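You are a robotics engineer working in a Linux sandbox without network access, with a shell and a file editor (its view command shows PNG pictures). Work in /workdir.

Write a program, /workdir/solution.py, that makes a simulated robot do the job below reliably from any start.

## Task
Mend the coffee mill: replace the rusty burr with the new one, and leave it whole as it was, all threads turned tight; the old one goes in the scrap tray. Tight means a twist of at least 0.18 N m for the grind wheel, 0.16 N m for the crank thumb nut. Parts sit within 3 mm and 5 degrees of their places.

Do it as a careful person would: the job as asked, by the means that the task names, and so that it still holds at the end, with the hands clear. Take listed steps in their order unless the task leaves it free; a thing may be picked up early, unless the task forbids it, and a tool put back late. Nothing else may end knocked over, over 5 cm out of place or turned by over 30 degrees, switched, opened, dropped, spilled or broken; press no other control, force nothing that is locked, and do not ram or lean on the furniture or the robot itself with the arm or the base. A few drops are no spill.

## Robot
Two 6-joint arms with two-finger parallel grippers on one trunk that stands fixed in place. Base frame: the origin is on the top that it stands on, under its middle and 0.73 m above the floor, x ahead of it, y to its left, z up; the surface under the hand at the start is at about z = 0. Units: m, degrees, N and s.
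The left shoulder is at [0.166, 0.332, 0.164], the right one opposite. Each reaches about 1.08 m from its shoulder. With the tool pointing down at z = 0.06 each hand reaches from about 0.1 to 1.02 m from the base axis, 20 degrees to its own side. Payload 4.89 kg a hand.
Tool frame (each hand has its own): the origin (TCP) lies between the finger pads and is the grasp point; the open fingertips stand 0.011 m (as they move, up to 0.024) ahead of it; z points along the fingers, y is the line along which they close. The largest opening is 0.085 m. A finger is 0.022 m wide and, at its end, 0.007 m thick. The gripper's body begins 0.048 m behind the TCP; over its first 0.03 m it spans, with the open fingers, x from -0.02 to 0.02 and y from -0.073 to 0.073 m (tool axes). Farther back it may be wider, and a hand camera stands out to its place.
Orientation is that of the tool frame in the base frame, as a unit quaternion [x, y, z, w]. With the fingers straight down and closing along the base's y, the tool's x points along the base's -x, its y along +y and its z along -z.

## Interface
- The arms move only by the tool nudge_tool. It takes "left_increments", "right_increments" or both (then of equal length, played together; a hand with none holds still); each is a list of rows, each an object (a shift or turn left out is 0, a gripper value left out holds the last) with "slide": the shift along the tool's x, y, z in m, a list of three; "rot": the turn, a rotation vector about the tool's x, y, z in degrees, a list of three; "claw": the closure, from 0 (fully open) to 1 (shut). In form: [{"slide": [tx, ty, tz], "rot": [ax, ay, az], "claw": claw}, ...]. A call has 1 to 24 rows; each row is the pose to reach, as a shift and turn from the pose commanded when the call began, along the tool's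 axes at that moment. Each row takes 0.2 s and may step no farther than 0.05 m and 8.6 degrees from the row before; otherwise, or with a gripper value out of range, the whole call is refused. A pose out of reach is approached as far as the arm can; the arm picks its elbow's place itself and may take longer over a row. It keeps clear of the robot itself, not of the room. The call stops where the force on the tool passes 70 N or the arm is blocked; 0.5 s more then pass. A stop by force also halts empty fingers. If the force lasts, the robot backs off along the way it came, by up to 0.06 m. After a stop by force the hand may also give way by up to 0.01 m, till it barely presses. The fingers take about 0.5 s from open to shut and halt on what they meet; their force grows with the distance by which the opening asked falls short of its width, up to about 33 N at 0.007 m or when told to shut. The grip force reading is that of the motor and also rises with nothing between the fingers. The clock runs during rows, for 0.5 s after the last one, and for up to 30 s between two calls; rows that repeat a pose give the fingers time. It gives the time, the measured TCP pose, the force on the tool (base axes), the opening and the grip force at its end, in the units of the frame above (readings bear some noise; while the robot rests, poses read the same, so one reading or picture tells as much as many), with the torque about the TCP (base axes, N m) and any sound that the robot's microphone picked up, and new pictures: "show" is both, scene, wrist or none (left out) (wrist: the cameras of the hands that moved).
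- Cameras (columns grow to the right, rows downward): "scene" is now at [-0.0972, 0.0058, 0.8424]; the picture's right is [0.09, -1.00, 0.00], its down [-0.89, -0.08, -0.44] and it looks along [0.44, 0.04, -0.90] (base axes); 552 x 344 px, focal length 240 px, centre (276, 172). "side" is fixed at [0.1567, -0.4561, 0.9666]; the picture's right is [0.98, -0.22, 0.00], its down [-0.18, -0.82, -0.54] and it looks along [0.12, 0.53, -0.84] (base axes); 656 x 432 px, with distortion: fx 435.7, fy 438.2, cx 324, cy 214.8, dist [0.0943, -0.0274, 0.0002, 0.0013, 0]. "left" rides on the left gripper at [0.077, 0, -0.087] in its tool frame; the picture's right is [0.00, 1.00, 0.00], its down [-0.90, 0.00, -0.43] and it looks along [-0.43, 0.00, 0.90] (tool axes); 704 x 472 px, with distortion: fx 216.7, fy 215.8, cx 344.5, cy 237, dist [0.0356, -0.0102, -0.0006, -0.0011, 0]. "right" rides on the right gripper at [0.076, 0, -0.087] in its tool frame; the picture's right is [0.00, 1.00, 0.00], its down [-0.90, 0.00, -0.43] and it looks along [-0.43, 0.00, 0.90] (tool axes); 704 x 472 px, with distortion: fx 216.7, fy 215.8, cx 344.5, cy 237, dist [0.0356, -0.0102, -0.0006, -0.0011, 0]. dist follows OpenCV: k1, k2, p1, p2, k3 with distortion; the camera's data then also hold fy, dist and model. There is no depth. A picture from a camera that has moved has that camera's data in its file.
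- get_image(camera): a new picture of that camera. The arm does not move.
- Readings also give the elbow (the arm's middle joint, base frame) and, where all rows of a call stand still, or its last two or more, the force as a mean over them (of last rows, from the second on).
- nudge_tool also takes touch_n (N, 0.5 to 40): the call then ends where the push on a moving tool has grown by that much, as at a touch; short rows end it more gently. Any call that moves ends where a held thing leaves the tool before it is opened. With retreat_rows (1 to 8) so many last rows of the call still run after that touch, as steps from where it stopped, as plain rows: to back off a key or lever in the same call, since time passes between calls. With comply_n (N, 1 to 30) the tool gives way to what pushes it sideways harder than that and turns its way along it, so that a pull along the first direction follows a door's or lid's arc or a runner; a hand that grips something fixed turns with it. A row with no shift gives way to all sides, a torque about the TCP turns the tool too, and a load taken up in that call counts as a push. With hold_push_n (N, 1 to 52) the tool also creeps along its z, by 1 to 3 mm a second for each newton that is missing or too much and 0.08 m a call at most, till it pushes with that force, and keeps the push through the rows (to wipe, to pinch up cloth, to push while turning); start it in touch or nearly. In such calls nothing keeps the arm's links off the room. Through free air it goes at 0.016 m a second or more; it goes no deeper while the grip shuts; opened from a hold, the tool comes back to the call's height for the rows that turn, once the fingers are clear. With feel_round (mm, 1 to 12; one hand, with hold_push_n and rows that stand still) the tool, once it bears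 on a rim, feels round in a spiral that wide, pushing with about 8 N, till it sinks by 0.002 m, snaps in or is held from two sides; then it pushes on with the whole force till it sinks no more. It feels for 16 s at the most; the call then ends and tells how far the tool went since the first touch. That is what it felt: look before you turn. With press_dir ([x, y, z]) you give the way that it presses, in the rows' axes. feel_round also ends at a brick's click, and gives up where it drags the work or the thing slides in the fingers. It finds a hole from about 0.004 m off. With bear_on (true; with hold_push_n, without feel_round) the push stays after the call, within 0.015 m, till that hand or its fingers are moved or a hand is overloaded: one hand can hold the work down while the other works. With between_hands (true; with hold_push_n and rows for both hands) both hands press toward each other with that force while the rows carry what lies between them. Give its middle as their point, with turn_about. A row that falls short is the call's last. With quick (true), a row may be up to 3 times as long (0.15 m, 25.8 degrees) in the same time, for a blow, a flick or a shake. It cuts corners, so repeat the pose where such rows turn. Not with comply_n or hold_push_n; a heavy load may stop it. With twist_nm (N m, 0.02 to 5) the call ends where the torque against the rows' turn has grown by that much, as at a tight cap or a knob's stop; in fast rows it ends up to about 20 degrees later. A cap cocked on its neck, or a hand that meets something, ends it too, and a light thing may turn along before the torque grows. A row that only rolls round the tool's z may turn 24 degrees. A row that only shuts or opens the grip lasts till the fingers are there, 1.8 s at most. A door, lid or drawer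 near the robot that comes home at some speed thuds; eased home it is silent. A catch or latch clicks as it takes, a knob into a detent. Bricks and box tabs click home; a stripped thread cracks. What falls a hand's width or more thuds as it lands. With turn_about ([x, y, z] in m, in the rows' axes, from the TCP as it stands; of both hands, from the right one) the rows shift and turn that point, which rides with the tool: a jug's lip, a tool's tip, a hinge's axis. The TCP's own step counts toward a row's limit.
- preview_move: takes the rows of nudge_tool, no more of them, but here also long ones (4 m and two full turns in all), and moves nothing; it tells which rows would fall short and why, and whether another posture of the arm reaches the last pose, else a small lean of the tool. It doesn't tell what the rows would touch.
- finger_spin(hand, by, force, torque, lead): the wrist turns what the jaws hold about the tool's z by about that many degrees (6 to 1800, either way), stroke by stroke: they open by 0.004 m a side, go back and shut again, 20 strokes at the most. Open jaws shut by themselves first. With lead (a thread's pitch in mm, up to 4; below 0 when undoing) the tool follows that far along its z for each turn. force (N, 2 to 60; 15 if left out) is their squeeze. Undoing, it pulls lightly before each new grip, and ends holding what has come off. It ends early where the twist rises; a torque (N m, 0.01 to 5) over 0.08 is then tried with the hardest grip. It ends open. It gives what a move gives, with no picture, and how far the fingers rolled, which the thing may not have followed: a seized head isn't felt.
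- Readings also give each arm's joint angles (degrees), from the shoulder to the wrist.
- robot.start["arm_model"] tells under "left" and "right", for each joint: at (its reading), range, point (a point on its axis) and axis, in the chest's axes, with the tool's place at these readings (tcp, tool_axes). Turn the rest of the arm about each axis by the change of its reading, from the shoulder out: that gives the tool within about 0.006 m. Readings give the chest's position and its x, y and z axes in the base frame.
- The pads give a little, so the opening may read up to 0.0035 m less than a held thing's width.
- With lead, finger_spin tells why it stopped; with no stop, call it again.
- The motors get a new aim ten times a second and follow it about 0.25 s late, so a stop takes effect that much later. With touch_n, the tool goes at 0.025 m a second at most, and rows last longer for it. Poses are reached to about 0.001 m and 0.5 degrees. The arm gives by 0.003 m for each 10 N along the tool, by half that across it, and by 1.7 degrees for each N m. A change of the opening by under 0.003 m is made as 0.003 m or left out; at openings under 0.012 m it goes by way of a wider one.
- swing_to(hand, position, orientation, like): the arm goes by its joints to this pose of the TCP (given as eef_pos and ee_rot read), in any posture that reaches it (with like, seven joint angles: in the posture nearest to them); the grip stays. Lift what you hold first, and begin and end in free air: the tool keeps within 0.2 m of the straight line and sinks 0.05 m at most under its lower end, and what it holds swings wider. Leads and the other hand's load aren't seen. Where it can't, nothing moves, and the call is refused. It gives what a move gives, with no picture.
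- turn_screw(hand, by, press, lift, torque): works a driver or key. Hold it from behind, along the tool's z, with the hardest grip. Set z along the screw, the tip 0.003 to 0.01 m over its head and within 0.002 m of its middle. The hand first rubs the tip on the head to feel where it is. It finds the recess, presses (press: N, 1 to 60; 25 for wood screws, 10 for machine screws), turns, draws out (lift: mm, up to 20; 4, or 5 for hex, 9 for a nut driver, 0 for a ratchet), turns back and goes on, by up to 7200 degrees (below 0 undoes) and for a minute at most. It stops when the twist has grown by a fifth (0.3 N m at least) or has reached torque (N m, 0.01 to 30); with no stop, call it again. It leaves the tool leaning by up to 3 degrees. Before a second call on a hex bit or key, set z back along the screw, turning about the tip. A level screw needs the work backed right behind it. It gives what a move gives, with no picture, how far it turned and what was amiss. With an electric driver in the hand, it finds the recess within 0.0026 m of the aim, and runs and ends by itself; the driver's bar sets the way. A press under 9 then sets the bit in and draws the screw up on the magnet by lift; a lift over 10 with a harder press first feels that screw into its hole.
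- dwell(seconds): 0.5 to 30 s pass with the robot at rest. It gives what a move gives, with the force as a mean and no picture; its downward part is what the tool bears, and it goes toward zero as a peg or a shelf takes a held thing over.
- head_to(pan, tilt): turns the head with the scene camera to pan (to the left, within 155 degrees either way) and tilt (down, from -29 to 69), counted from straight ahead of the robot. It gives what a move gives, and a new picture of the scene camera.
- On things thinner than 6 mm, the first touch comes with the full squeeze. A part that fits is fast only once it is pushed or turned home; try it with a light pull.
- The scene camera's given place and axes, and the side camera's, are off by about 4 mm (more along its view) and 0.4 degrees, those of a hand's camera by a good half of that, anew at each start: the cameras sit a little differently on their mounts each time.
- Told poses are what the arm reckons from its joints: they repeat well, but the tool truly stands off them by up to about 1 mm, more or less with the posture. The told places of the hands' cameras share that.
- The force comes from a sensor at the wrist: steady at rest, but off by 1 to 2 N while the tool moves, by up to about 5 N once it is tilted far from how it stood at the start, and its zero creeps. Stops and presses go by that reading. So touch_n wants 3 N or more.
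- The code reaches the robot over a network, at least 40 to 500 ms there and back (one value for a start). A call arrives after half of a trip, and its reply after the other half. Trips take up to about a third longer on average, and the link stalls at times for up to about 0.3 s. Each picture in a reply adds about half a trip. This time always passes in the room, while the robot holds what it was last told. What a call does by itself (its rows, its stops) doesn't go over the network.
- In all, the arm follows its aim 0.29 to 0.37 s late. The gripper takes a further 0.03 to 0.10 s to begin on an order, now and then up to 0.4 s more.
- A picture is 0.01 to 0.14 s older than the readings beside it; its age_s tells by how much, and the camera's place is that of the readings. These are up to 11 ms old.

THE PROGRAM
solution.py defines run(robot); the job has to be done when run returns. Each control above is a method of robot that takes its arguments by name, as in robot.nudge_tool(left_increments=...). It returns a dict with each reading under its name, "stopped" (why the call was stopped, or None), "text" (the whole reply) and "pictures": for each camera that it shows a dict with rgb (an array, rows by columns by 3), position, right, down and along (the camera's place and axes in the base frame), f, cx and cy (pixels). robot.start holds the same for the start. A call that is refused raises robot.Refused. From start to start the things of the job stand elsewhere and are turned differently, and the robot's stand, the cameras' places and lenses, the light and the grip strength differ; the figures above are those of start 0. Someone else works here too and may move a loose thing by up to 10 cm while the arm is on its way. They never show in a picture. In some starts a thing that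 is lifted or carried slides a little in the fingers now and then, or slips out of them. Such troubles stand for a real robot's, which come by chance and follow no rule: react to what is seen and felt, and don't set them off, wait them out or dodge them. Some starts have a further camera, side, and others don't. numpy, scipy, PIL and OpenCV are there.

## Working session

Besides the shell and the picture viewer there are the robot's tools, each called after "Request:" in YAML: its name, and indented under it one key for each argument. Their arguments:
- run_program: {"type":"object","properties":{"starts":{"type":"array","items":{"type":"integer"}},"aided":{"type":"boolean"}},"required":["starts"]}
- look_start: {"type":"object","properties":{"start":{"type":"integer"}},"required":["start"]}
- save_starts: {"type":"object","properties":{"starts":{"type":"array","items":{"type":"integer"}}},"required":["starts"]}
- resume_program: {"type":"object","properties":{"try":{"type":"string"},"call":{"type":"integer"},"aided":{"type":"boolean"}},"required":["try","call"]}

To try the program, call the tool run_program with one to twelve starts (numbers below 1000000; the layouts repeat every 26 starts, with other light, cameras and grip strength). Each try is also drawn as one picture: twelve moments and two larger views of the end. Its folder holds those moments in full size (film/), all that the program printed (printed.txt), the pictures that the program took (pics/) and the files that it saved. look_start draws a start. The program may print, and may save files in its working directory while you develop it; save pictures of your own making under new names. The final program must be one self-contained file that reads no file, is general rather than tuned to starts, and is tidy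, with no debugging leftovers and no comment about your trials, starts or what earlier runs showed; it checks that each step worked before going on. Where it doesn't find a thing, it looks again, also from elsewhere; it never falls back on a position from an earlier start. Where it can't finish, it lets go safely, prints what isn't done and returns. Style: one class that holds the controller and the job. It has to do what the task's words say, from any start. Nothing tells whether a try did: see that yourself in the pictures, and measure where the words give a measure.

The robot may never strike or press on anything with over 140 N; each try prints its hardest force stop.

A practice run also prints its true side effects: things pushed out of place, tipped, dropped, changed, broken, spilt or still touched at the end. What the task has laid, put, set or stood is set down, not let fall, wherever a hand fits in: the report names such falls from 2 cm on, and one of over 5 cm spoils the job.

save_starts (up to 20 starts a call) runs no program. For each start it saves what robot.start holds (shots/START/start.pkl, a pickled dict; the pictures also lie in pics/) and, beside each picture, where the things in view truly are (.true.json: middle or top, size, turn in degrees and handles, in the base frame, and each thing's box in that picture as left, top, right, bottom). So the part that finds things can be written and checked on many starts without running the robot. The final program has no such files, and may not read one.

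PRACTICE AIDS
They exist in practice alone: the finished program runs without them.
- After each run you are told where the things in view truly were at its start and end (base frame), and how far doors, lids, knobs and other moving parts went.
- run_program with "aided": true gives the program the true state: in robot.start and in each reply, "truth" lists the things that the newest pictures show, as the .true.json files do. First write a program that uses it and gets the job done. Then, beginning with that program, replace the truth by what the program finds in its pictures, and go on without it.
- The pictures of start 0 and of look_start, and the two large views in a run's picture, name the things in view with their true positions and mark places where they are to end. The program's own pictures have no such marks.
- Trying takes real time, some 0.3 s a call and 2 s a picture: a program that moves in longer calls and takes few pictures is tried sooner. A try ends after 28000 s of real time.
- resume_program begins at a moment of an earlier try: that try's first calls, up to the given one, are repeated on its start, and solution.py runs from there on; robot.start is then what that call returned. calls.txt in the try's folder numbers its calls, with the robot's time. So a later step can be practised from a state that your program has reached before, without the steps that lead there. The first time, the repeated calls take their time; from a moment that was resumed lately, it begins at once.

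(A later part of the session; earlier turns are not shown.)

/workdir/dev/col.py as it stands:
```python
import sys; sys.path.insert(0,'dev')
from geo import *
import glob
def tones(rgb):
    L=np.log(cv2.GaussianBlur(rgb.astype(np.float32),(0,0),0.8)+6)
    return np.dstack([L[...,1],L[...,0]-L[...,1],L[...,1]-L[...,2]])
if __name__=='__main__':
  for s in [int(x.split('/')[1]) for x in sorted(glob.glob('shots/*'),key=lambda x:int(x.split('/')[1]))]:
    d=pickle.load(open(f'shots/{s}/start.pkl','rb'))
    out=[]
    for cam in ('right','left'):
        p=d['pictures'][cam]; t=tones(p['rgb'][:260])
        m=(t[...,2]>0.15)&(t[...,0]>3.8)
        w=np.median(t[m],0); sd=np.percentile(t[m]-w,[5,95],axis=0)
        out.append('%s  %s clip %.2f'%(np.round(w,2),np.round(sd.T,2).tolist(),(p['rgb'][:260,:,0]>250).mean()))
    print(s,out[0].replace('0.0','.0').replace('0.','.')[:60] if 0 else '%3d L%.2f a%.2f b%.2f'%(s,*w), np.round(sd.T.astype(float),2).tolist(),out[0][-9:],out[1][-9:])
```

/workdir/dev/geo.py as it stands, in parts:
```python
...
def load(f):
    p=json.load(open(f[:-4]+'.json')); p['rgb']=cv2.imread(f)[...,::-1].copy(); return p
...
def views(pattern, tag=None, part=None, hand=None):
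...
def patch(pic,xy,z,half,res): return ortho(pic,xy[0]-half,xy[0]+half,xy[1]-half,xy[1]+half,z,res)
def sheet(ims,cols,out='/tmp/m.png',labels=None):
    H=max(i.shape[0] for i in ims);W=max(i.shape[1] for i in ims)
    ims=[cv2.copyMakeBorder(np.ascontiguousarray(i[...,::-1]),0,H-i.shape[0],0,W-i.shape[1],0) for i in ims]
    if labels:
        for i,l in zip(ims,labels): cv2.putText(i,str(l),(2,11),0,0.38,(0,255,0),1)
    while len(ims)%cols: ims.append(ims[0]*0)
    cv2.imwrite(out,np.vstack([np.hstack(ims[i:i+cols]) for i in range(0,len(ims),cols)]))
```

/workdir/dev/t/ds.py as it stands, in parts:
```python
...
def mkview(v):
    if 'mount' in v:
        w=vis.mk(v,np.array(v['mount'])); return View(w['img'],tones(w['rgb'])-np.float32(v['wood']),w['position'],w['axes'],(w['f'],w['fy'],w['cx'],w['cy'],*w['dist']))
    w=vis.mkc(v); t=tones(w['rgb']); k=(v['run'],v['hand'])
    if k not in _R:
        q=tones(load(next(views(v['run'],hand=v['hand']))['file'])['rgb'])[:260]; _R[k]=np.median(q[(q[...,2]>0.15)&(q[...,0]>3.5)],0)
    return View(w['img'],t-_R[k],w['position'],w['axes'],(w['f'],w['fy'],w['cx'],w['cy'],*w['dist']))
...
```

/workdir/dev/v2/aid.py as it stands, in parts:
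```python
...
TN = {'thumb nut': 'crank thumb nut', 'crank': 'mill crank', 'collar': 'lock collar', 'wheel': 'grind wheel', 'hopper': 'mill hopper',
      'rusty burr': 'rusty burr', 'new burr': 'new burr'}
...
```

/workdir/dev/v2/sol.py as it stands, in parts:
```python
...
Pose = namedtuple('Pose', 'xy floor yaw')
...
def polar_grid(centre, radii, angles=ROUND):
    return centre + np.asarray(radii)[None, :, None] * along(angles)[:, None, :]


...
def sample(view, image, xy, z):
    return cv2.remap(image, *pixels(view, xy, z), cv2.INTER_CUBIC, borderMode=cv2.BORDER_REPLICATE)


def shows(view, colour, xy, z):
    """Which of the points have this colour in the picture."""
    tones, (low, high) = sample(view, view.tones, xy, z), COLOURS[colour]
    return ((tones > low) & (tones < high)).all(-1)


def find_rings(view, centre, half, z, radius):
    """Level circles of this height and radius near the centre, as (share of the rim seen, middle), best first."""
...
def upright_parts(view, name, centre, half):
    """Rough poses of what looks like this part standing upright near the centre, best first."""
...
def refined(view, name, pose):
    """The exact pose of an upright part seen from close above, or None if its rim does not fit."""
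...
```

```bash
cd /workdir && sed -n 520,980p dev/v2/sol.py
```

```text
        score = (np.minimum(gap, 0.03) + 0.15 * np.minimum(self.tall_room, 0.17)
                 - 0.06 * distance(self.table, self.mill) - 0.3 * np.maximum(0, abs(reach - 0.48) - 0.1))
        for cell in np.argsort(-score[::2, ::2], axis=None)[:400]:
            spot = self.table[::2, ::2].reshape(-1, 2)[cell]
            yaw = self.heading('right', spot)
            xy = spot - middle * along(yaw - offset)
            disc = polar_grid(spot, np.linspace(0, size + 0.01, 5))
            covered = in_sight(self.mill_view, disc, 0) & ~shows(self.mill_view, 'wood', disc, 0)
            if covered.mean() < 0.04 and self.leeway('right', self.tcp(part, xy, 0.0, yaw), yaw, part.tilt, name) > -middle:
                return xy, yaw
        raise RuntimeError(f'there is no room for the {name} on the table')

    # ---------------------------------------------------------------- looking

    def look(self, hand):
        picture = self.robot.get_image(camera=hand)['pictures'][hand]
        rgb = picture['rgb'].astype(np.float32)
        red, green, blue = cv2.split(np.log(cv2.GaussianBlur(rgb, (0, 0), 0.8) + 6))
        tones = cv2.merge([green, red - green, green - blue])
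        if hand not in self.wood:
            scene = tones[:FINGER_ROW]
            self.wood[hand] = np.median(scene[(scene[..., 0] > 3.5) & (scene[..., 2] > 0.15)], 0)
        axes = np.array([picture['right'], picture['down'], picture['along']]).T
        lens = (picture['f'], picture['fy'], picture['cx'], picture['cy'], *picture['dist'])
        view = View(rgb, tones - self.wood[hand], np.array(picture['position']), axes, lens)
        return remounted(view, self.mounting[hand])

    @staticmethod
    def view_pose(xy, z, yaw, tilt=0.0):
        """The pose with the TCP at the height z whose camera looks down on the point past the fingers."""
        return np.r_[xy + (0.0008 * tilt) * along(yaw) - (frame(yaw, tilt) @ CAMERA)[:2], z], yaw, tilt

    def look_from(self, hand, pose):
        self.travel(hand, *pose, opening=None if self.load[hand] else 0.06)
        return self.look(hand)

    def look_down(self, hand, xy, z):
        """Looks at a place on the table from whichever side has room."""
        poses = [self.view_pose(xy, z, yaw, tilt) for yaw in self.yaws_around(hand, xy) for tilt in (0, 30)]
        return self.look_from(hand, self.easiest(hand, poses))

    def survey(self):
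        """Finds the mill and the new burr's tray, and maps the bare table and what stands tall on it."""
        spots = [np.array(xy) for xy in ((0.42, -0.34), (0.38, 0.12), (0.24, -0.04))]
        views = [self.look_from('right', self.view_pose(xy, 0.40, 0.0)) for xy in spots]
        for view in reversed(views):
            found = find_mill(view, np.array([0.3, 0.0]), 0.4)
            if found:
                self.mill = found[0]
                break
        else:
            raise RuntimeError('the mill is not seen standing on the table')
        bare = np.zeros(self.table.shape[:2], bool)
        low = distance(self.table, self.mill) < 0.11
        for view in views:
            seen = in_sight(view, self.table, 0)
            wood = (seen & shows(view, 'wood', self.table, 0)).astype(np.uint8)
            bare |= cv2.morphologyEx(wood, cv2.MORPH_OPEN, np.ones((5, 5))) > 0
            for colour in ('blue', 'red'):
                tray = find_tray(view, colour, np.array([0.3, 0.0]), 0.6, 0.01)
                if tray is not None:
                    low |= distance(self.table, middle_of(tray)) < 0.1
                    if colour == 'blue':
                        self.loose['new burr'] = Pose(middle_of(tray), TRAY_FLOOR, 0.0)
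        low = cv2.morphologyEx((bare | low).astype(np.uint8), cv2.MORPH_CLOSE, np.ones((9, 9)))
        self.bare_room, self.tall_room = (CELL * cv2.distanceTransform(mask.astype(np.uint8), cv2.DIST_L2, 5)
                                          for mask in (bare, low))

    def view_mill(self, hand):
        """Brings the camera straight above the mill. Returns the view, the mill's middle and its rim."""
        places = [(self.mill, 0.26), (self.mill, 0.36), (np.array([0.26, -0.1]), 0.4), (np.array([0.3, 0.1]), 0.4)]
        for _ in range(8):
            xy, z = places.pop(0)
            view = self.look_from(hand, self.view_pose(xy, z, self.outward(hand, xy)))
            found = find_mill(view, xy, 0.3 if z > 0.3 else 0.12)
            if found:
                self.mill = fit_circle(view, found[0], *found[1], 0.004, True)[0]
                if z < 0.3 and distance(self.mill, xy) < 0.012:
                    return view, found[1]
                places.insert(0, (self.mill, 0.26))
            elif not places:
                break
        raise RuntimeError('the mill is lost from sight')

    def calibrate(self, hand):
        """Finds how the hand's camera truly sits, from views of the mill's rim from several sides."""
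        for _ in range(3):
            view, (z, radius) = self.view_mill(hand)
            yaw = self.outward(hand, self.mill)
            poses = [self.view_pose(self.mill, 0.33, yaw), self.view_pose(self.mill, 0.26, yaw, 30)]
            poses += [(np.r_[self.mill, 0.26], side, 0.0)
                      for side in sorted((self.nearest_yaw(hand, self.mill, yaw + turn) for turn in (-120, 120)),
                                         key=lambda side: abs(side - yaw))]
            views = [view] + [self.look_from(hand, pose) for pose in poses]
            guess = np.r_[np.zeros(6), self.mill, radius]
            for reach in (0.005, 0.002):
                fits = [fit_circle(remounted(view, guess), guess[6:8], z, guess[8], reach, True) for view in views]
                guess = fit_mounting(views, [points for _, _, points in fits], z, guess)
            if all(distance(xy, guess[6:8]) < 0.0008 and len(points) > 30 for xy, _, points in fits):
                self.mounting[hand] = guess[:6]
                return
        raise RuntimeError(f'the {hand} camera cannot be calibrated on the mill')

    def measure_mill(self, hand):
        """Measures where the mill stands and how it is turned, and sees which part is on top."""
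        self.mill_view, rim = self.view_mill(hand)
        self.top = topmost_part(self.mill_view, self.mill, rim)
        if self.mill_yaw is None:
            self.mill_yaw = find_bar(self.mill_view, self.mill, 0.19, 0.052, 0.068) or 0.0
        self.mill_yaw += wrap(body_yaw(self.mill_view, self.mill) - self.mill_yaw, 90)

    def find(self, hand, name):
        """The exact pose of a loose part: looks where it was last seen, around there, then all over the table."""
        last = self.loose.pop(name).xy if name in self.loose else self.base[hand] + (0.25, 0.1 * SIDE[hand])
        close = 0.09 + 0.4 * PARTS[name].height
        places = [(last, close), (last, 0.26)]
        places += sorted(((np.array([x, y]), 0.3) for x in (0.25, 0.42) for y in SIDE[hand] * np.array([-0.42, -0.2, 0, 0.2])),
                         key=lambda place: distance(place[0], last))
        for _ in range(20):
            if not places:
                break
            xy, z = places.pop(0)
            view = self.look_down(hand, xy, z)
            for pose in upright_parts(view, name, xy, 0.15 if z == close else 0.3)[:2]:
                if any(distance(pose.xy, other.xy) < 0.012 for other in self.loose.values()):
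                    continue
                if z > close or distance(pose.xy, xy) > 0.015:
                    places.insert(0, (pose.xy, close))
                    break
                pose = refined(view, name, pose)
                if pose:
                    self.loose[name] = pose
                    return pose
        raise RuntimeError(f'the {name} is not found')

    def find_scrap_tray(self, guess):
        """Outline of the scrap tray's rim, seen from above it."""
        places = [(guess, 0.2), (np.array([0.3, 0.35]), 0.3), (np.array([0.35, 0.15]), 0.33)]
        for _ in range(6):
            xy, z = places.pop(0)
            yaw = self.outward('left', xy)
            view = self.look_from('left', self.view_pose(xy + 0.07 * along(yaw), z, yaw, 30))
            outline = find_tray(view, 'red', xy, 0.3, TRAY_TOP)
            if outline is not None:
                if distance(middle_of(outline), xy) < 0.03:
                    return outline
                places.insert(0, (middle_of(outline), 0.2))
            elif not places:
                break
        raise RuntimeError('the scrap tray is not found')

    # ---------------------------------------------------------------- handling

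    @staticmethod
    def tcp(part, xy, bottom, yaw):
        """Where the TCP is when it holds the part upright with its underside at this place."""
        return np.r_[xy, bottom + part.level] - part.ahead * frame(yaw, part.tilt)[:, 2]

    def bottom(self, hand, part):
        position, axes = self.measured(hand)
        return position[2] + part.ahead * axes[2, 2] - part.level

    def lower(self, hand, part, bottom, step=0.001, touch=5):
        """Moves the held part straight down or up to this height. Tells whether nothing was touched."""
        position, axes = self.aim[hand]
        now = position[2] + part.ahead * axes[2, 2] - part.level
        return self.shift(hand, bottom - now, step=step, touch_n=touch)

    def holds(self, hand):
        """Tells whether the hand still has its load."""
        if self.load[hand] and abs(self.state[hand + '_width'] - PARTS[self.load[hand]].width) > 0.004:
            self.loose[self.load[hand]] = Pose(self.measured(hand)[0][:2], 0.0, 0.0)
            self.load[hand] = None
        return self.load[hand] is not None

    def grasp(self, hand, name, xy, bottom, yaw):
        """Comes down on the part from above and shuts the fingers on it. Tells whether it is held."""
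        part = PARTS[name]
        target = self.tcp(part, xy, bottom, yaw)
        clear = max(0.02, SHAFT_TOP + 0.012 - bottom - part.level if bottom > BODY_TOP else 0)
        if not self.travel(hand, target + clear * UP, yaw, part.tilt, part.width + 0.015):
            return False
        if self.move(hand, target, step=0.004, touch_n=6) or self.bottom(hand, part) < bottom + 0.002:
            self.jaws(hand, 0)
            if abs(self.state[hand + '_width'] - part.width) < 0.003:
                self.load[hand] = name
                self.loose.pop(name, None)
                return True
        self.let_go(hand, part, clear)
        return False

    def let_go(self, hand, part, rise):
        self.jaws(hand, part.width + 0.013)
        self.load[hand] = None
        self.shift(hand, rise, step=0.015)
        self.settle(hand)

    def set_down(self, hand, xy, yaw, floor):
        """Carries the load to this place and lowers it till it stands. Tells whether it stands there."""
        name, part = self.load[hand], PARTS[self.load[hand]]
        there = self.travel(hand, self.tcp(part, xy, floor + 0.02, yaw), yaw, part.tilt)
        if not self.holds(hand):
            return False
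        if not there:
            raise RuntimeError(f'the way is blocked for the {name}')
        self.lower(hand, part, floor - 0.01, step=0.002, touch=4)
        stands = self.holds(hand)
        self.let_go(hand, part, 0.03)
        return stands

    def lay_aside(self, offset):
        """Stands the right hand's load on the table. Tells whether it got there."""
        name = self.load['right']
        xy, yaw = self.free_spot(name, offset)
        if not self.set_down('right', xy, yaw, 0.0):
            return False
        self.loose[name] = Pose(xy, 0.0, yaw - offset)
        return True

    def pick_up(self, hand, name):
        """Takes a loose part. Returns the tool's yaw less the part's, or None if it is not in the hand."""
        part = PARTS[name]
        pose = self.find(hand, name)
        yaws = self.yaws_around(hand, pose.xy)
        if part.period > 90:
            yaw = self.nearest_yaw(hand, pose.xy, pose.yaw, 180)
            yaws = [yaw, self.nearest_yaw(hand, pose.xy, yaw + 180)]
        if name == 'crank':
            middle = self.heading(hand, self.mill)
            yaws = [yaw for yaw in yaws if abs(wrap(self.mill_yaw + yaw - pose.yaw - middle)) < 150]
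        poses = [(self.tcp(part, pose.xy, pose.floor, yaw), yaw, part.tilt) for yaw in yaws]
        yaw = self.easiest(hand, poses, name)[1]
        if self.grasp(hand, name, pose.xy, pose.floor, yaw):
            self.shift(hand, 0.03, step=0.015)
        return wrap(yaw - pose.yaw) if self.holds(hand) else None

    # ---------------------------------------------------------------- work on the shaft

    def unscrew(self, hand, part):
        """Undoes the held part stroke by stroke until it lifts off its thread."""
        stroke = 2 * WRIST_LIMIT
        for turned in range(stroke, 360 * (THREAD_TURNS + 4), stroke):
            self.roll(hand, -stroke, -part.pitch * stroke / 360)
            if turned > 360 * THREAD_TURNS + 60:
                before = self.aim[hand][0]
                if self.shift(hand, 0.006, step=0.002, touch_n=3):
                    return
                self.move(hand, before, step=0.002)
            self.jaws(hand, part.width + 0.012)
            self.roll(hand, WRIST_LIMIT - self.wrist(hand))
            self.jaws(hand, 0)
        raise RuntimeError(f'the {self.load[hand]} does not come off its thread')

    def screw_on(self, hand, part):
        """Runs the held part down its thread and tightens it. Tells whether it is tight."""
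        idle = self.state[hand + '_moment'][2]
        self.shift(hand, -0.001)
        turned = 0
        while turned < 360 * (THREAD_TURNS + 3) and self.holds(hand):
            start = self.wrist(hand)
            room = WRIST_LIMIT - start
            quick = min(room, max(0, 360 * THREAD_TURNS - 90 - turned))
            slow = room - quick
            free = quick < 1 or self.roll(hand, quick, part.pitch * quick / 360, 20, twist_nm=0.15)
            free = free and (slow < 1 or self.roll(hand, slow, part.pitch * slow / 360, 6, twist_nm=0.12))
            turned += self.wrist(hand) - start
            if not free and self.tighten(hand, idle):
                return turned > 360 * (THREAD_TURNS - 1)
            self.jaws(hand, part.width + 0.012)
            self.roll(hand, -WRIST_LIMIT - self.wrist(hand))
            idle = self.state[hand + '_moment'][2]
            self.jaws(hand, 0)
        return False

    def tighten(self, hand, idle):
        """Turns on in small steps, bearing down so that the mill stays put. Tells whether the twist is reached."""
        self.shift(hand, -0.0015)
        for _ in range(25):
            if self.state[hand + '_moment'][2] - idle > TIGHT:
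                return True
            if self.wrist(hand) > WRIST_LIMIT + 4:
                break
            self.roll(hand, 2.5)
        self.shift(hand, 0.0015)
        return False

    def wiggle(self, hand, radius, sway):
        """Bears lightly on the shaft and circles, so that the hole finds it."""
        self.shift(hand, -0.0012)
        centre = self.aim[hand][0]
        yaw, tilt = self.yaw_tilt(hand)
        poses = []
        for i in range(1, 23):
            offset = np.r_[radius * min(1, i / 14) * along(i * 1080 / 22), -0.001 * i / 22]
            poses.append((centre + offset, frame(yaw + sway * math.sin(i * math.pi / 11), tilt)))
        poses += [(centre - 0.001 * UP, frame(yaw, tilt))] * 2
        self.nudge(hand, self.rows(hand, poses), poses[-1])

    def slide_on(self, hand, part):
        """Slides the held part down the shaft to its seat, or to the top of its thread. Tells whether it is there."""
        goal = part.seat + part.pitch * THREAD_TURNS
        for attempt in range(6):
            free = self.bottom(hand, part) < SHOULDER - 0.003 or self.lower(hand, part, max(SHOULDER - 0.005, goal - 0.004))
            if free and goal < SHOULDER - 0.012:
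                free = self.lower(hand, part, goal + 0.004, step=0.0025)
            free = free and self.lower(hand, part, goal - 0.004)
            if free or not self.holds(hand):
                return False
            if self.bottom(hand, part) < goal + 0.002:
                return True
            self.wiggle(hand, 0.0014 + 0.0003 * attempt, 4 + attempt if part.period in (90, 360) else 0)
        return False

    def lift_off(self, hand, part):
        """Draws the held part off the shaft. Tells whether it is still held."""
        for touch in (8, 12, 20):
            if self.lower(hand, part, SHAFT_TOP + 0.008, step=0.004, touch=touch):
                return self.holds(hand)
            if not self.holds(hand):
                break
        self.let_go(hand, part, MILL_TOP + 0.01 - self.bottom(hand, part) - part.level)
        return False

    def take_off(self, hand, name):
        """Takes the topmost part off the mill. Returns the tool's yaw less the part's, or None if it is not in the hand."""
        part, part_yaw = PARTS[name], self.mill_yaw
        if name == 'hopper':
            part_yaw = find_bar(self.mill_view, self.mill, 0.161, 0.024, 0.040) or part_yaw
            self.hopper_turn = part_yaw - self.mill_yaw
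        if part.pitch:
            yaw = self.heading(hand, self.mill) - SIDE[hand] * WRIST_LIMIT
        elif part.period:
            yaw = self.nearest_yaw(hand, self.mill, part_yaw, min(part.period, 180))
        else:
            yaw = self.outward(hand, self.mill)
        if not self.grasp(hand, name, self.mill, part.seat, yaw):
            return None
        if part.pitch:
            self.unscrew(hand, part)
        return wrap(yaw - part_yaw) if self.lift_off(hand, part) else None

    def fit(self, offset):
        """Puts the right hand's load on the shaft, and lets go of it. Tells whether it is seated and tight."""
        hand, name = 'right', self.load['right']
        part = PARTS[name]
        if part.pitch:
            yaw = self.heading(hand, self.mill) + SIDE[hand] * WRIST_LIMIT
        elif part.period:
            part_yaw = self.mill_yaw + self.hopper_turn * (name == 'hopper')
            yaw = self.nearest_yaw(hand, self.mill, part_yaw + offset, part.period)
        else:
            yaw = self.outward(hand, self.mill)
        there = self.travel(hand, self.tcp(part, self.mill, SHAFT_TOP + 0.005, yaw), yaw, part.tilt)
        if there and self.holds(hand) and self.slide_on(hand, part):
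            done = not part.pitch or self.screw_on(hand, part)
            self.let_go(hand, part, MILL_TOP + 0.01 - part.seat - part.level)
            return done
        if not self.holds(hand):
            self.let_go(hand, part, max(0, MILL_TOP + 0.035 - self.aim[hand][0][2]))
        elif not there or self.lift_off(hand, part):
            self.lay_aside(offset)
        return False

    # ---------------------------------------------------------------- the job

    def remove(self, name):
        """Moves the topmost part from the mill to the table."""
        for _ in range(4):
            offset = self.take_off('right', name)
            stands = offset is not None and self.lay_aside(offset)
            self.measure_mill('right')
            if self.top != name:
                if not stands:
                    self.find('right', name)
                    self.measure_mill('right')
                return
            self.loose.pop(name, None)
        raise RuntimeError(f'the {name} does not come off')

    def install(self, name):
        """Moves a part from the table to its seat on the mill."""
        for _ in range(5):
            offset = self.pick_up('right', name)
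            if offset is None:
                continue
            done = self.fit(offset)
            self.measure_mill('right')
            if self.top == name:
                self.loose.pop(name, None)
                if done:
                    return
                self.remove(name)
        raise RuntimeError(f'the {name} does not go on')

    def scrap_rusty_burr(self):
        name = 'rusty burr'
        self.travel('right', self.rest_position('right', -20, 0.45, 0.30), -20)
        self.swing_left(60, 0)
        tray = self.find_scrap_tray(np.array([0.25, 0.35]))
        self.calibrate('left')
        self.measure_mill('left')
        for _ in range(5):
            if (self.take_off if self.top == name else self.pick_up)('left', name) is not None:
                tray = self.find_scrap_tray(middle_of(tray))
                xy = middle_of(tray)
                if self.holds('left') and self.set_down('left', xy, self.outward('left', xy), TRAY_FLOOR):
                    self.loose[name] = Pose(xy, TRAY_FLOOR, 0.0)
                    self.top = None
            if self.top == name:
                self.measure_mill('left')
            if self.top != name:
                xy = self.find('left', name).xy
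                if cv2.pointPolygonTest(tray, tuple(xy), True) > 0.015:
                    self.swing_left(30, 120)
                    return
        raise RuntimeError('the rusty burr does not get into the scrap tray')

    def prepare(self):
        self.swing_left(40, 120)
        self.survey()
        self.calibrate('right')
        self.measure_mill('right')

    def withdraw(self):
        """Stands any load on the table, opens the hands and raises them."""
        for hand in SIDE:
            if self.holds(hand):
                part = PARTS[self.load[hand]]
                on_shaft = distance(self.aim[hand][0][:2], self.mill) < 0.02 and self.bottom(hand, part) < SHAFT_TOP
                if not on_shaft:
                    self.lower(hand, part, -0.01, step=0.004, touch=4)
                self.let_go(hand, part, 0.03)
            if self.aim[hand][0][2] < 0.3:
                self.shift(hand, 0.32 - self.aim[hand][0][2])

    def mend(self):
        steps = [('find the mill', self.prepare)]
        steps += [(f'take the {name} off', lambda name=name: self.remove(name)) for name in reversed(STACK)]
        steps += [('put the rusty burr in the scrap tray', self.scrap_rusty_burr),
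                  ('measure the bare mill', lambda: self.measure_mill('right'))]
        steps += [(f'put the {name} on', lambda name=name: self.install(name)) for name in ('new burr',) + STACK]
        try:
            while steps:
                steps[0][1]()
                steps.pop(0)
            print('The mill is mended and the rusty burr is in the scrap tray.')
        except (RuntimeError, self.robot.Refused) as trouble:
            print(f'Stopped because {trouble}. Not done: {"; ".join(text for text, _ in steps)}.')
        self.withdraw()


def run(robot):
    MillMender(robot).mend()
```

```bash
cd /workdir && cat dev/v2/aid.py && cat dev/t/ds.py && cat dev/geo.py && cat dev/mont.py
```

```text
import json, sys, traceback
TN = {'thumb nut': 'crank thumb nut', 'crank': 'mill crank', 'collar': 'lock collar', 'wheel': 'grind wheel', 'hopper': 'mill hopper',
      'rusty burr': 'rusty burr', 'new burr': 'new burr'}
SKIP = ('nudge', 'move', 'shift', 'call', 'look', 'look_from', '<listcomp>', '<lambda>', 'mend', 'run', 'wrapped', 'probe')


def callers():
    fr = sys._getframe(1); names = []; part = ''
    while fr and fr.f_code.co_name != 'run':
        if fr.f_code.co_name not in SKIP and fr.f_code.co_name not in names[-1:]: names.append(fr.f_code.co_name)
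        if not part and fr.f_locals.get('name') in list(TN): part = fr.f_locals['name']
        fr = fr.f_back
    return names, part


class Spy:
    def __init__(self, robot):
        self._r = robot; self.n = 0; self.start = robot.start; self.Refused = robot.Refused; self.log = open('calls.log', 'w'); self.last = None; self.t = 0
    def __getattr__(self, k):
        f = getattr(self._r, k)
        def call(**kw):
            r = f(**kw); self.n += 1; self.last = r
            if k in ('nudge_tool', 'swing_to'):
                h = kw.get('hand') or ('right' if 'right_increments' in kw else 'left')
                names, part = callers(); g = lambda v: ' '.join('%g' % x for x in v); self.t = r['time']
                extra = [l for l in r['text'].split('\n') if not l.startswith(('time:', 'left_', 'right_', 'chest', 'head pan', 'stops so far', 'hardest press')) and 'joints allow' not in l]
                self.log.write('%d t%.0f %s %s %s [%s] F[%s] M[%s] w%.1f j %.0f %.0f %.0f %s\n' % (self.n, r['time'], part, '<'.join(names[:3]), h[0], g(r[h + '_eef_pos']), g(r[h + '_force']), g(r[h + '_moment']), r[h + '_width'] * 1000, *[r[h + '_joint angles'][i] for i in (0, 1, 6)], ' | '.join(extra)[:200]))
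                self.log.flush()
                odd = [l for l in extra if 'by as much as was asked' not in l and 'torque grew' not in l]
                if odd: print('!', self.n, part, '<'.join(names[:3]), ' | '.join(odd).replace('approached as far as the arm can', '')[:130])
            return r
        return call


class Watched(MillMender):
    def __init__(self, robot):
        super().__init__(robot); self.T = {}; self.out = open('views.jsonl', 'w'); self.held = set(); self.ref = None
    def note(self, s, show=False):
        self.robot.log.write('# %s\n' % s)
        if show: print(self.robot.n, s)
    def hub(self, name):
        t = self.T[TN[name]]
        return np.array(t['centre'][:2]) - (0.05 * along(t['yaw']) if name == 'crank' else 0)
    def look(self, hand, tag=None):
        view = super().look(hand); truth = self.robot.last.get('truth', []); names, part = callers()
        self.held |= {TN[n] for n in self.load.values() if n}
        for t in truth:
            c = t.get('centre', t.get('top')); o = self.T.get(t['name'])
            if o and t['name'] not in self.held and distance(c[:2], o.get('centre', o.get('top'))[:2]) > 0.008 and 'drawer' not in t['name']:
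                self.note('MOVED %s %s %s -> %s %s tilt %s' % (t['name'], o.get('centre', o.get('top')), o.get('yaw'), c, t.get('yaw'), t.get('tilt')), True)
            self.T[t['name']] = t
            if t['name'] not in [TN[n] for n in self.load.values() if n]: self.held.discard(t['name'])
        self.out.write(json.dumps({'n': self.robot.n, 'hand': hand, 'tag': tag or [n for n in names if n not in ('look_down', 'view_mill')][0], 'part': part, 'load': self.load[hand], 'pos': list(self.state[hand + '_eef_pos']), 'rot': list(self.state[hand + '_ee_rot']),
                                   'width': self.state[hand + '_width'], 'mount': self.mounting[hand].tolist(), 'wood': self.wood[hand].tolist(), 'truth': truth}) + '\n'); self.out.flush()
        return view
    def probe(self, hand, tag):
        name = self.load[hand]
        if not name or not self.T: return
        self.look(hand, tag); t = self.T[TN[name]]; p, R = self.measured(hand)
        local = R.T @ (np.r_[self.hub(name), t['centre'][2]] - p) * 1000; yaw = wrap(t['yaw'] - self.yaw_tilt(hand)[0])
        if tag == 'gripped': self.ref = local, t['tilt'], yaw
        slid = abs(local - self.ref[0]).max() > 1.8 or abs(t['tilt'] - self.ref[1]) > 2.5 or abs(wrap(yaw - self.ref[2])) > 3
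        self.note('%s %s %s inhand %s (was %s) tilt %s dyaw %.0f' % ('SLID' if slid else '', name, tag, local.round(1), self.ref[0].round(1), t['tilt'], wrap(yaw - self.ref[2])), slid)
        if slid: self.ref = local, t['tilt'], yaw
    def grasp(self, hand, name, *a, **k):
        ok = super().grasp(hand, name, *a, **k)
        if ok: self.probe(hand, 'gripped')
        else: self.note('no grip on %s' % name, True)
        return ok
    def lift_off(self, hand, part):
        self.probe(hand, 'gripped'); return super().lift_off(hand, part)
    def slide_on(self, hand, part):
        self.probe(hand, 'hover'); n = self.robot.n; ok = super().slide_on(hand, part)
        self.note('slide_on %s calls %d bottom %.4f' % (ok, self.robot.n - n, self.bottom(hand, part) - part.seat - 6 * part.pitch), not ok); return ok
    def lower(self, hand, part, bottom, **k):
        if bottom < 0: self.probe(hand, 'setdown')
        return super().lower(hand, part, bottom, **k)
    def screw_on(self, hand, part):
        ok = super().screw_on(hand, part); self.note('screw_on %s Mz %.2f bottom %.4f' % (ok, self.state[hand + '_moment'][2], self.bottom(hand, part) - part.seat), not ok); return ok
    def calibrate(self, hand):
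        super().calibrate(hand); self.note('mount %s' % (self.mounting[hand] * 1000).round(1))
    def survey(self):
        super().survey()
        cv2.imwrite('room.png', np.clip(np.hstack([self.bare_room[::-1, ::-1], self.tall_room[::-1, ::-1]]) * 1500, 0, 255).astype(np.uint8))
    def measure_mill(self, hand):
        super().measure_mill(hand); b = self.T.get('coffee mill body')
        if not b: return
        top = None
        for n in ('rusty burr', 'new burr') + STACK:
            if TN[n] in self.T and 0.1 < self.T[TN[n]]['foot_top_z'][0] < 0.205 and distance(self.hub(n), b['centre'][:2]) < 0.006: top = n
        e = (self.mill - b['centre'][:2]) * 1000; d = wrap(self.mill_yaw - b['yaw'])
        self.note('mill err %s yaw %.1f top %s / %s' % (e.round(1), d, self.top, top), abs(e).max() > 2 or abs(d) > 4 or top != self.top)
    def find(self, hand, name):
        n = self.robot.n; pose = super().find(hand, name)
        if self.T:
            t = self.T[TN[name]]; e = (pose.xy - self.hub(name)) * 1000; d = wrap(pose.yaw - t['yaw'], PARTS[name].period) if PARTS[name].period else 0
            self.note('found %s at %s err %s yaw %.1f floor %.3f/%.3f tilt %s calls %d' % (name, pose.xy.round(3), e.round(1), d, pose.floor, t['foot_top_z'][0], t['tilt'], self.robot.n - n),
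                      abs(e).max() > 2 or abs(d) > 3 or t['tilt'] > 5 or abs(pose.floor - t['foot_top_z'][0]) > 0.002)
        return pose


def run(robot):
    try:
        Watched(Spy(robot)).mend()
    except Exception:
        print(traceback.format_exc()[-700:])
import sys; sys.path.insert(0,'/workdir/dev'); sys.path.insert(0,'/workdir/dev/v2')
import glob, pickle, json, os
import geo, vis
from geo import views, sheet, TN, load
from vis import hub
from collections import defaultdict
from col import tones
from sol import *
np.set_printoptions(suppress=True,precision=2,linewidth=170)
_R={}
def mkview(v):
    if 'mount' in v:
        w=vis.mk(v,np.array(v['mount'])); return View(w['img'],tones(w['rgb'])-np.float32(v['wood']),w['position'],w['axes'],(w['f'],w['fy'],w['cx'],w['cy'],*w['dist']))
    w=vis.mkc(v); t=tones(w['rgb']); k=(v['run'],v['hand'])
    if k not in _R:
        q=tones(load(next(views(v['run'],hand=v['hand']))['file'])['rgb'])[:260]; _R[k]=np.median(q[(q[...,2]>0.15)&(q[...,0]>3.5)],0)
    return View(w['img'],t-_R[k],w['position'],w['axes'],(w['f'],w['fy'],w['cx'],w['cy'],*w['dist']))
def true_top(T):
    c=np.array(T['coffee mill body']['centre'][:2]); top=None
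    for n in ('rusty burr','new burr')+STACK:
        t=T.get(TN[n])
        if t and t['foot_top_z'][0]>0.1 and t['foot_top_z'][0]<0.205 and distance(hub({'T':T},n),c)<0.006: top=n
    return top
import numpy as np, cv2, pickle, json
def project(pic, P):
    P=np.asarray(P,float); d=P-np.array(pic['position'])
    z=d@np.array(pic['along']); zz=np.maximum(z,1e-3)
    x=d@np.array(pic['right'])/zz; y=d@np.array(pic['down'])/zz
    k1,k2,p1,p2,k3=pic.get('dist') or [0]*5
    r2=x*x+y*y; r2=np.minimum(r2,4.5); g=1+r2*(k1+r2*(k2+r2*k3))
    u=x*g+2*p1*x*y+p2*(r2+2*x*x); v=y*g+p1*(r2+2*y*y)+2*p2*x*y
    u=pic['cx']+pic['f']*u; v=pic['cy']+pic.get('fy',pic['f'])*v
    return np.where(z>1e-3,u,-1e4),np.where(z>1e-3,v,-1e4)
def ortho(pic,x0,x1,y0,y1,z,res):
    xs=np.arange(x1,x0,-res); ys=np.arange(y1,y0,-res)
    X,Y=np.meshgrid(xs,ys,indexing='ij')
    u,v=project(pic,np.stack([X,Y,np.full_like(X,z)],-1))
    return cv2.remap(pic['rgb'],u.astype(np.float32),v.astype(np.float32),cv2.INTER_LINEAR)
def load(f):
    p=json.load(open(f[:-4]+'.json')); p['rgb']=cv2.imread(f)[...,::-1].copy(); return p
import glob, os
def views(pattern, tag=None, part=None, hand=None):
    for d in sorted(glob.glob('/workdir/runs/'+pattern)):
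        if not os.path.exists(d+'/views.jsonl'): continue
        fs=sorted((f for f in glob.glob(d+'/pics/*.png') if f.endswith(('_left.png','_right.png')) and not os.path.basename(f).startswith('000')),key=lambda f:int(os.path.basename(f).split('_')[0]))
        for l,f in zip(open(d+'/views.jsonl'),fs):
            v=json.loads(l); assert v['hand'] in f
            if tag and not any(v['tag']==t or (t.endswith('*') and v['tag'].startswith(t[:-1])) for t in tag.split('|')): continue
            if part is not None and v['part'] not in part.split('|'): continue
            if hand and v['hand']!=hand: continue
            v['file']=f; v['run']=d.split('/')[-1]; v['T']={t['name']:t for t in v.get('truth',[])}
            yield v
TN = {'thumb nut': 'crank thumb nut', 'crank': 'mill crank', 'collar': 'lock collar', 'wheel': 'grind wheel', 'hopper': 'mill hopper','rusty burr': 'rusty burr', 'new burr': 'new burr'}
def patch(pic,xy,z,half,res): return ortho(pic,xy[0]-half,xy[0]+half,xy[1]-half,xy[1]+half,z,res)
def sheet(ims,cols,out='/tmp/m.png',labels=None):
    H=max(i.shape[0] for i in ims);W=max(i.shape[1] for i in ims)
    ims=[cv2.copyMakeBorder(np.ascontiguousarray(i[...,::-1]),0,H-i.shape[0],0,W-i.shape[1],0) for i in ims]
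    if labels:
        for i,l in zip(ims,labels): cv2.putText(i,str(l),(2,11),0,0.38,(0,255,0),1)
    while len(ims)%cols: ims.append(ims[0]*0)
    cv2.imwrite(out,np.vstack([np.hstack(ims[i:i+cols]) for i in range(0,len(ims),cols)]))
import sys,cv2,numpy as np,argparse
a=argparse.ArgumentParser();a.add_argument('files',nargs='+');a.add_argument('-o',default='/tmp/m.png');a.add_argument('-c',type=int,default=2);a.add_argument('-s',type=float,default=1);a.add_argument('--crop',default=None);a.add_argument('--flip',action='store_true');a.add_argument('-g',type=float,default=1)
a=a.parse_args()
ims=[]
for f in a.files:
    im=cv2.imread(f)
    if a.crop:
        x0,y0,x1,y1=map(int,a.crop.split(','));im=im[y0:y1,x0:x1]
    if a.flip: im=im[::-1,::-1]
    im=cv2.resize(im,None,fx=a.s,fy=a.s,interpolation=cv2.INTER_CUBIC if a.s>1 else cv2.INTER_AREA)
    if a.g!=1: im=(255*(im/255.)**a.g).astype(np.uint8)
    im=im.copy();cv2.putText(im,'/'.join(f.split('/')[-3::2])[:-4],(3,14),0,0.45,(0,255,0),1)
    ims.append(im)
H=max(i.shape[0] for i in ims);W=max(i.shape[1] for i in ims)
ims=[cv2.copyMakeBorder(i,0,H-i.shape[0],0,W-i.shape[1],0) for i in ims]
while len(ims)%a.c: ims.append(ims[0]*0)
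cv2.imwrite(a.o,np.vstack([np.hstack(ims[i:i+a.c]) for i in range(0,len(ims),a.c)]))
```

```bash
cd /workdir/dev/t && cat > d116.py <<'EOF'
from ds import *
ims=[];lab=[]
for v in views('021_start116',tag='find',part='wheel'):
    V=mkview(v); t=v['T'].get(TN['wheel'])
    if t is None: print(v['n'],'not in view'); continue
    c=np.array(t['centre'][:2])
    r=find_rings(V,c,0.02,0.009,0.0171)
    s=shows(V,'yellow',polar_grid(c,(0.7*0.0171,0.8*0.0171)),0.009).mean()
    tn=np.median(sample(V,V.tones,polar_grid(c,(0.012,0.0137)),0.009).reshape(-1,3),0)
    print(v['n'],np.round(v['pos'],3),t['centre'],t['tilt'],[(round(a,2),b.round(3)) for a,b in r[:2]],s,tn,len(upright_parts(V,'wheel',c,0.15)),refined(V,'wheel',Pose(c,0,0)))
    ims.append(cv2.resize(load(v['file'])['rgb'],None,fx=0.7,fy=0.7)); lab.append(v['n'])
sheet(ims[:6],3,labels=lab)
EOF
python d116.py
```

```text
296 [0.26 0.05 0.09] [0.221, 0.122, 0.005] 0 [(np.float64(0.94), array([0.22, 0.12]))] 0.31666666666666665 [ 0.38 -0.2  -0.32] 0 Pose(xy=array([0.22, 0.12]), floor=0, yaw=0.0)
299 [0.26 0.05 0.26] [0.221, 0.122, 0.005] 0 [(np.float64(0.9), array([0.22, 0.12]))] 0.2833333333333333 [ 0.34 -0.19 -0.28] 0 Pose(xy=array([0.22, 0.12]), floor=0, yaw=0.0)
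302 [0.3  0.14 0.3 ] [0.221, 0.122, 0.005] 0 [(np.float64(0.9), array([0.22, 0.12]))] 0.0 [ 0.35 -0.19 -0.32] 0 Pose(xy=array([0.22, 0.12]), floor=0, yaw=0.0)
305 [0.28 0.07 0.3 ] [0.221, 0.122, 0.005] 0 [(np.float64(0.88), array([0.22, 0.12]))] 0.0 [ 0.37 -0.2  -0.32] 0 Pose(xy=array([0.22, 0.12]), floor=0, yaw=0.0)
308 [0.48 0.16 0.3 ] [0.221, 0.122, 0.005] 0 [(np.float64(0.65), array([0.22, 0.12]))] 1.0 [0.18 0.   0.42] 1 Pose(xy=array([0.22, 0.12]), floor=0, yaw=0.0)
312 [0.26 0.05 0.09] [0.221, 0.122, 0.005] 0 [(np.float64(0.93), array([0.22, 0.12]))] 0.3055555555555556 [ 0.38 -0.2  -0.32] 0 Pose(xy=array([0.22, 0.12]), floor=0, yaw=0.0)
315 [0.47 0.06 0.3 ] [0.221, 0.122, 0.005] 0 [(np.float64(0.86), array([0.22, 0.12]))] 1.0 [ 0.29 -0.15  0.1 ] 1 Pose(xy=array([0.22, 0.12]), floor=0, yaw=0.0)
319 [0.26 0.05 0.09] [0.221, 0.122, 0.005] 0 [(np.float64(0.93), array([0.22, 0.12]))] 0.3333333333333333 [ 0.38 -0.2  -0.32] 0 Pose(xy=array([0.22, 0.12]), floor=0, yaw=0.0)
323 [ 0.3  -0.14  0.3 ] [0.221, 0.122, 0.005] 0 [(np.float64(0.87), array([0.22, 0.12]))] 1.0 [-0.13  0.07  0.45] 1 Pose(xy=array([0.22, 0.12]), floor=0, yaw=0.0)
326 [ 0.49 -0.16  0.3 ] [0.221, 0.122, 0.005] 0 [(np.float64(0.83), array([0.22, 0.12]))] 1.0 [-0.31  0.08  0.51] 1 Pose(xy=array([0.22, 0.12]), floor=0, yaw=0.0)
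329 [ 0.3  -0.42  0.3 ] [0.221, 0.122, 0.005] 0 [(np.float64(0.75), array([0.22, 0.12])), (np.float64(0.71), array([0.22, 0.11]))] 1.0 [-0.68  0.12  0.53] 2 Pose(xy=array([0.22, 0.12]), floor=0, yaw=0.0)
332 [ 0.5  -0.42  0.3 ] [0.221, 0.122, 0.005] 0 [] 1.0 [ 0.02 -0.01 -0.01] 0 None
```

View /tmp/m.png

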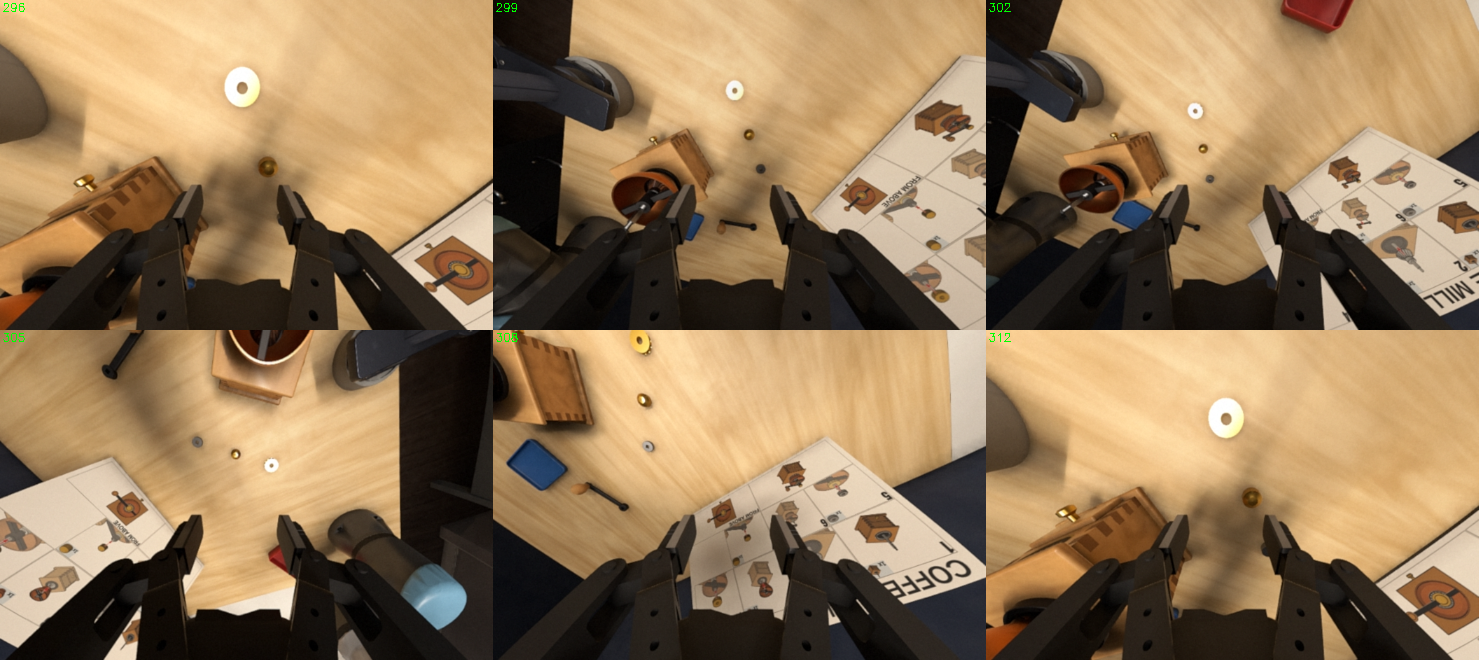

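```bash
cd /workdir/dev/t && cat > d122.py <<'EOF'
from ds import *
vs=list(views('021_start122',tag='find',part='crank'))
print(json.dumps(vs[3]['T'][TN['crank']]))
v0=list(views('021_start122',tag='find',part='wheel'))[0]
for n in ('thumb nut','wheel','collar','crank'):
    if TN[n] in v0['T']: print(json.dumps(v0['T'][TN[n]]))
ims=[];lab=[]
for v in vs[1:7]:
    p=load(v['file']); t=v['T'].get(TN['crank'])
    if t: ims.append(geo.patch(p,t['centre'],0.008,0.08,0.0004)); lab.append((v['n'],t['tilt']))
sheet(ims,3,labels=lab)
EOF
python d122.py; grep -h "^#" /workdir/runs/021_start1{22,25,17}/calls.log | grep -E "MOVED|SLID|no grip" | cut -c1-200
```

```text
{"name": "mill crank", "centre": [0.323, 0.089, 0.013], "size": [0.119, 0.026, 0.045], "yaw": -124.0, "tilt": 75, "foot_top_z": [-0.008, 0.034]}
{"name": "crank thumb nut", "centre": [0.381, -0.04, 0.009], "size": [0.024, 0.023, 0.017], "yaw": -143.0, "tilt": 0, "foot_top_z": [0.0, 0.017]}
{"name": "grind wheel", "centre": [0.42, -0.31, 0.005], "size": [0.034, 0.032, 0.009], "yaw": -169.0, "tilt": 0, "foot_top_z": [0.0, 0.009]}
{"name": "lock collar", "centre": [0.359, 0.039, 0.005], "size": [0.023, 0.023, 0.009], "yaw": -137.0, "tilt": 0, "foot_top_z": [0.0, 0.009]}
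{"name": "mill crank", "centre": [0.258, 0.068, 0.023], "size": [0.119, 0.026, 0.045], "yaw": -127.0, "tilt": 0, "foot_top_z": [0.0, 0.045]}
# no grip on crank
# no grip on crank
# SLID crank hover inhand [ 3.   0.7 11.7] (was [1.2 0.5 3.2]) tilt 9 dyaw 0
```

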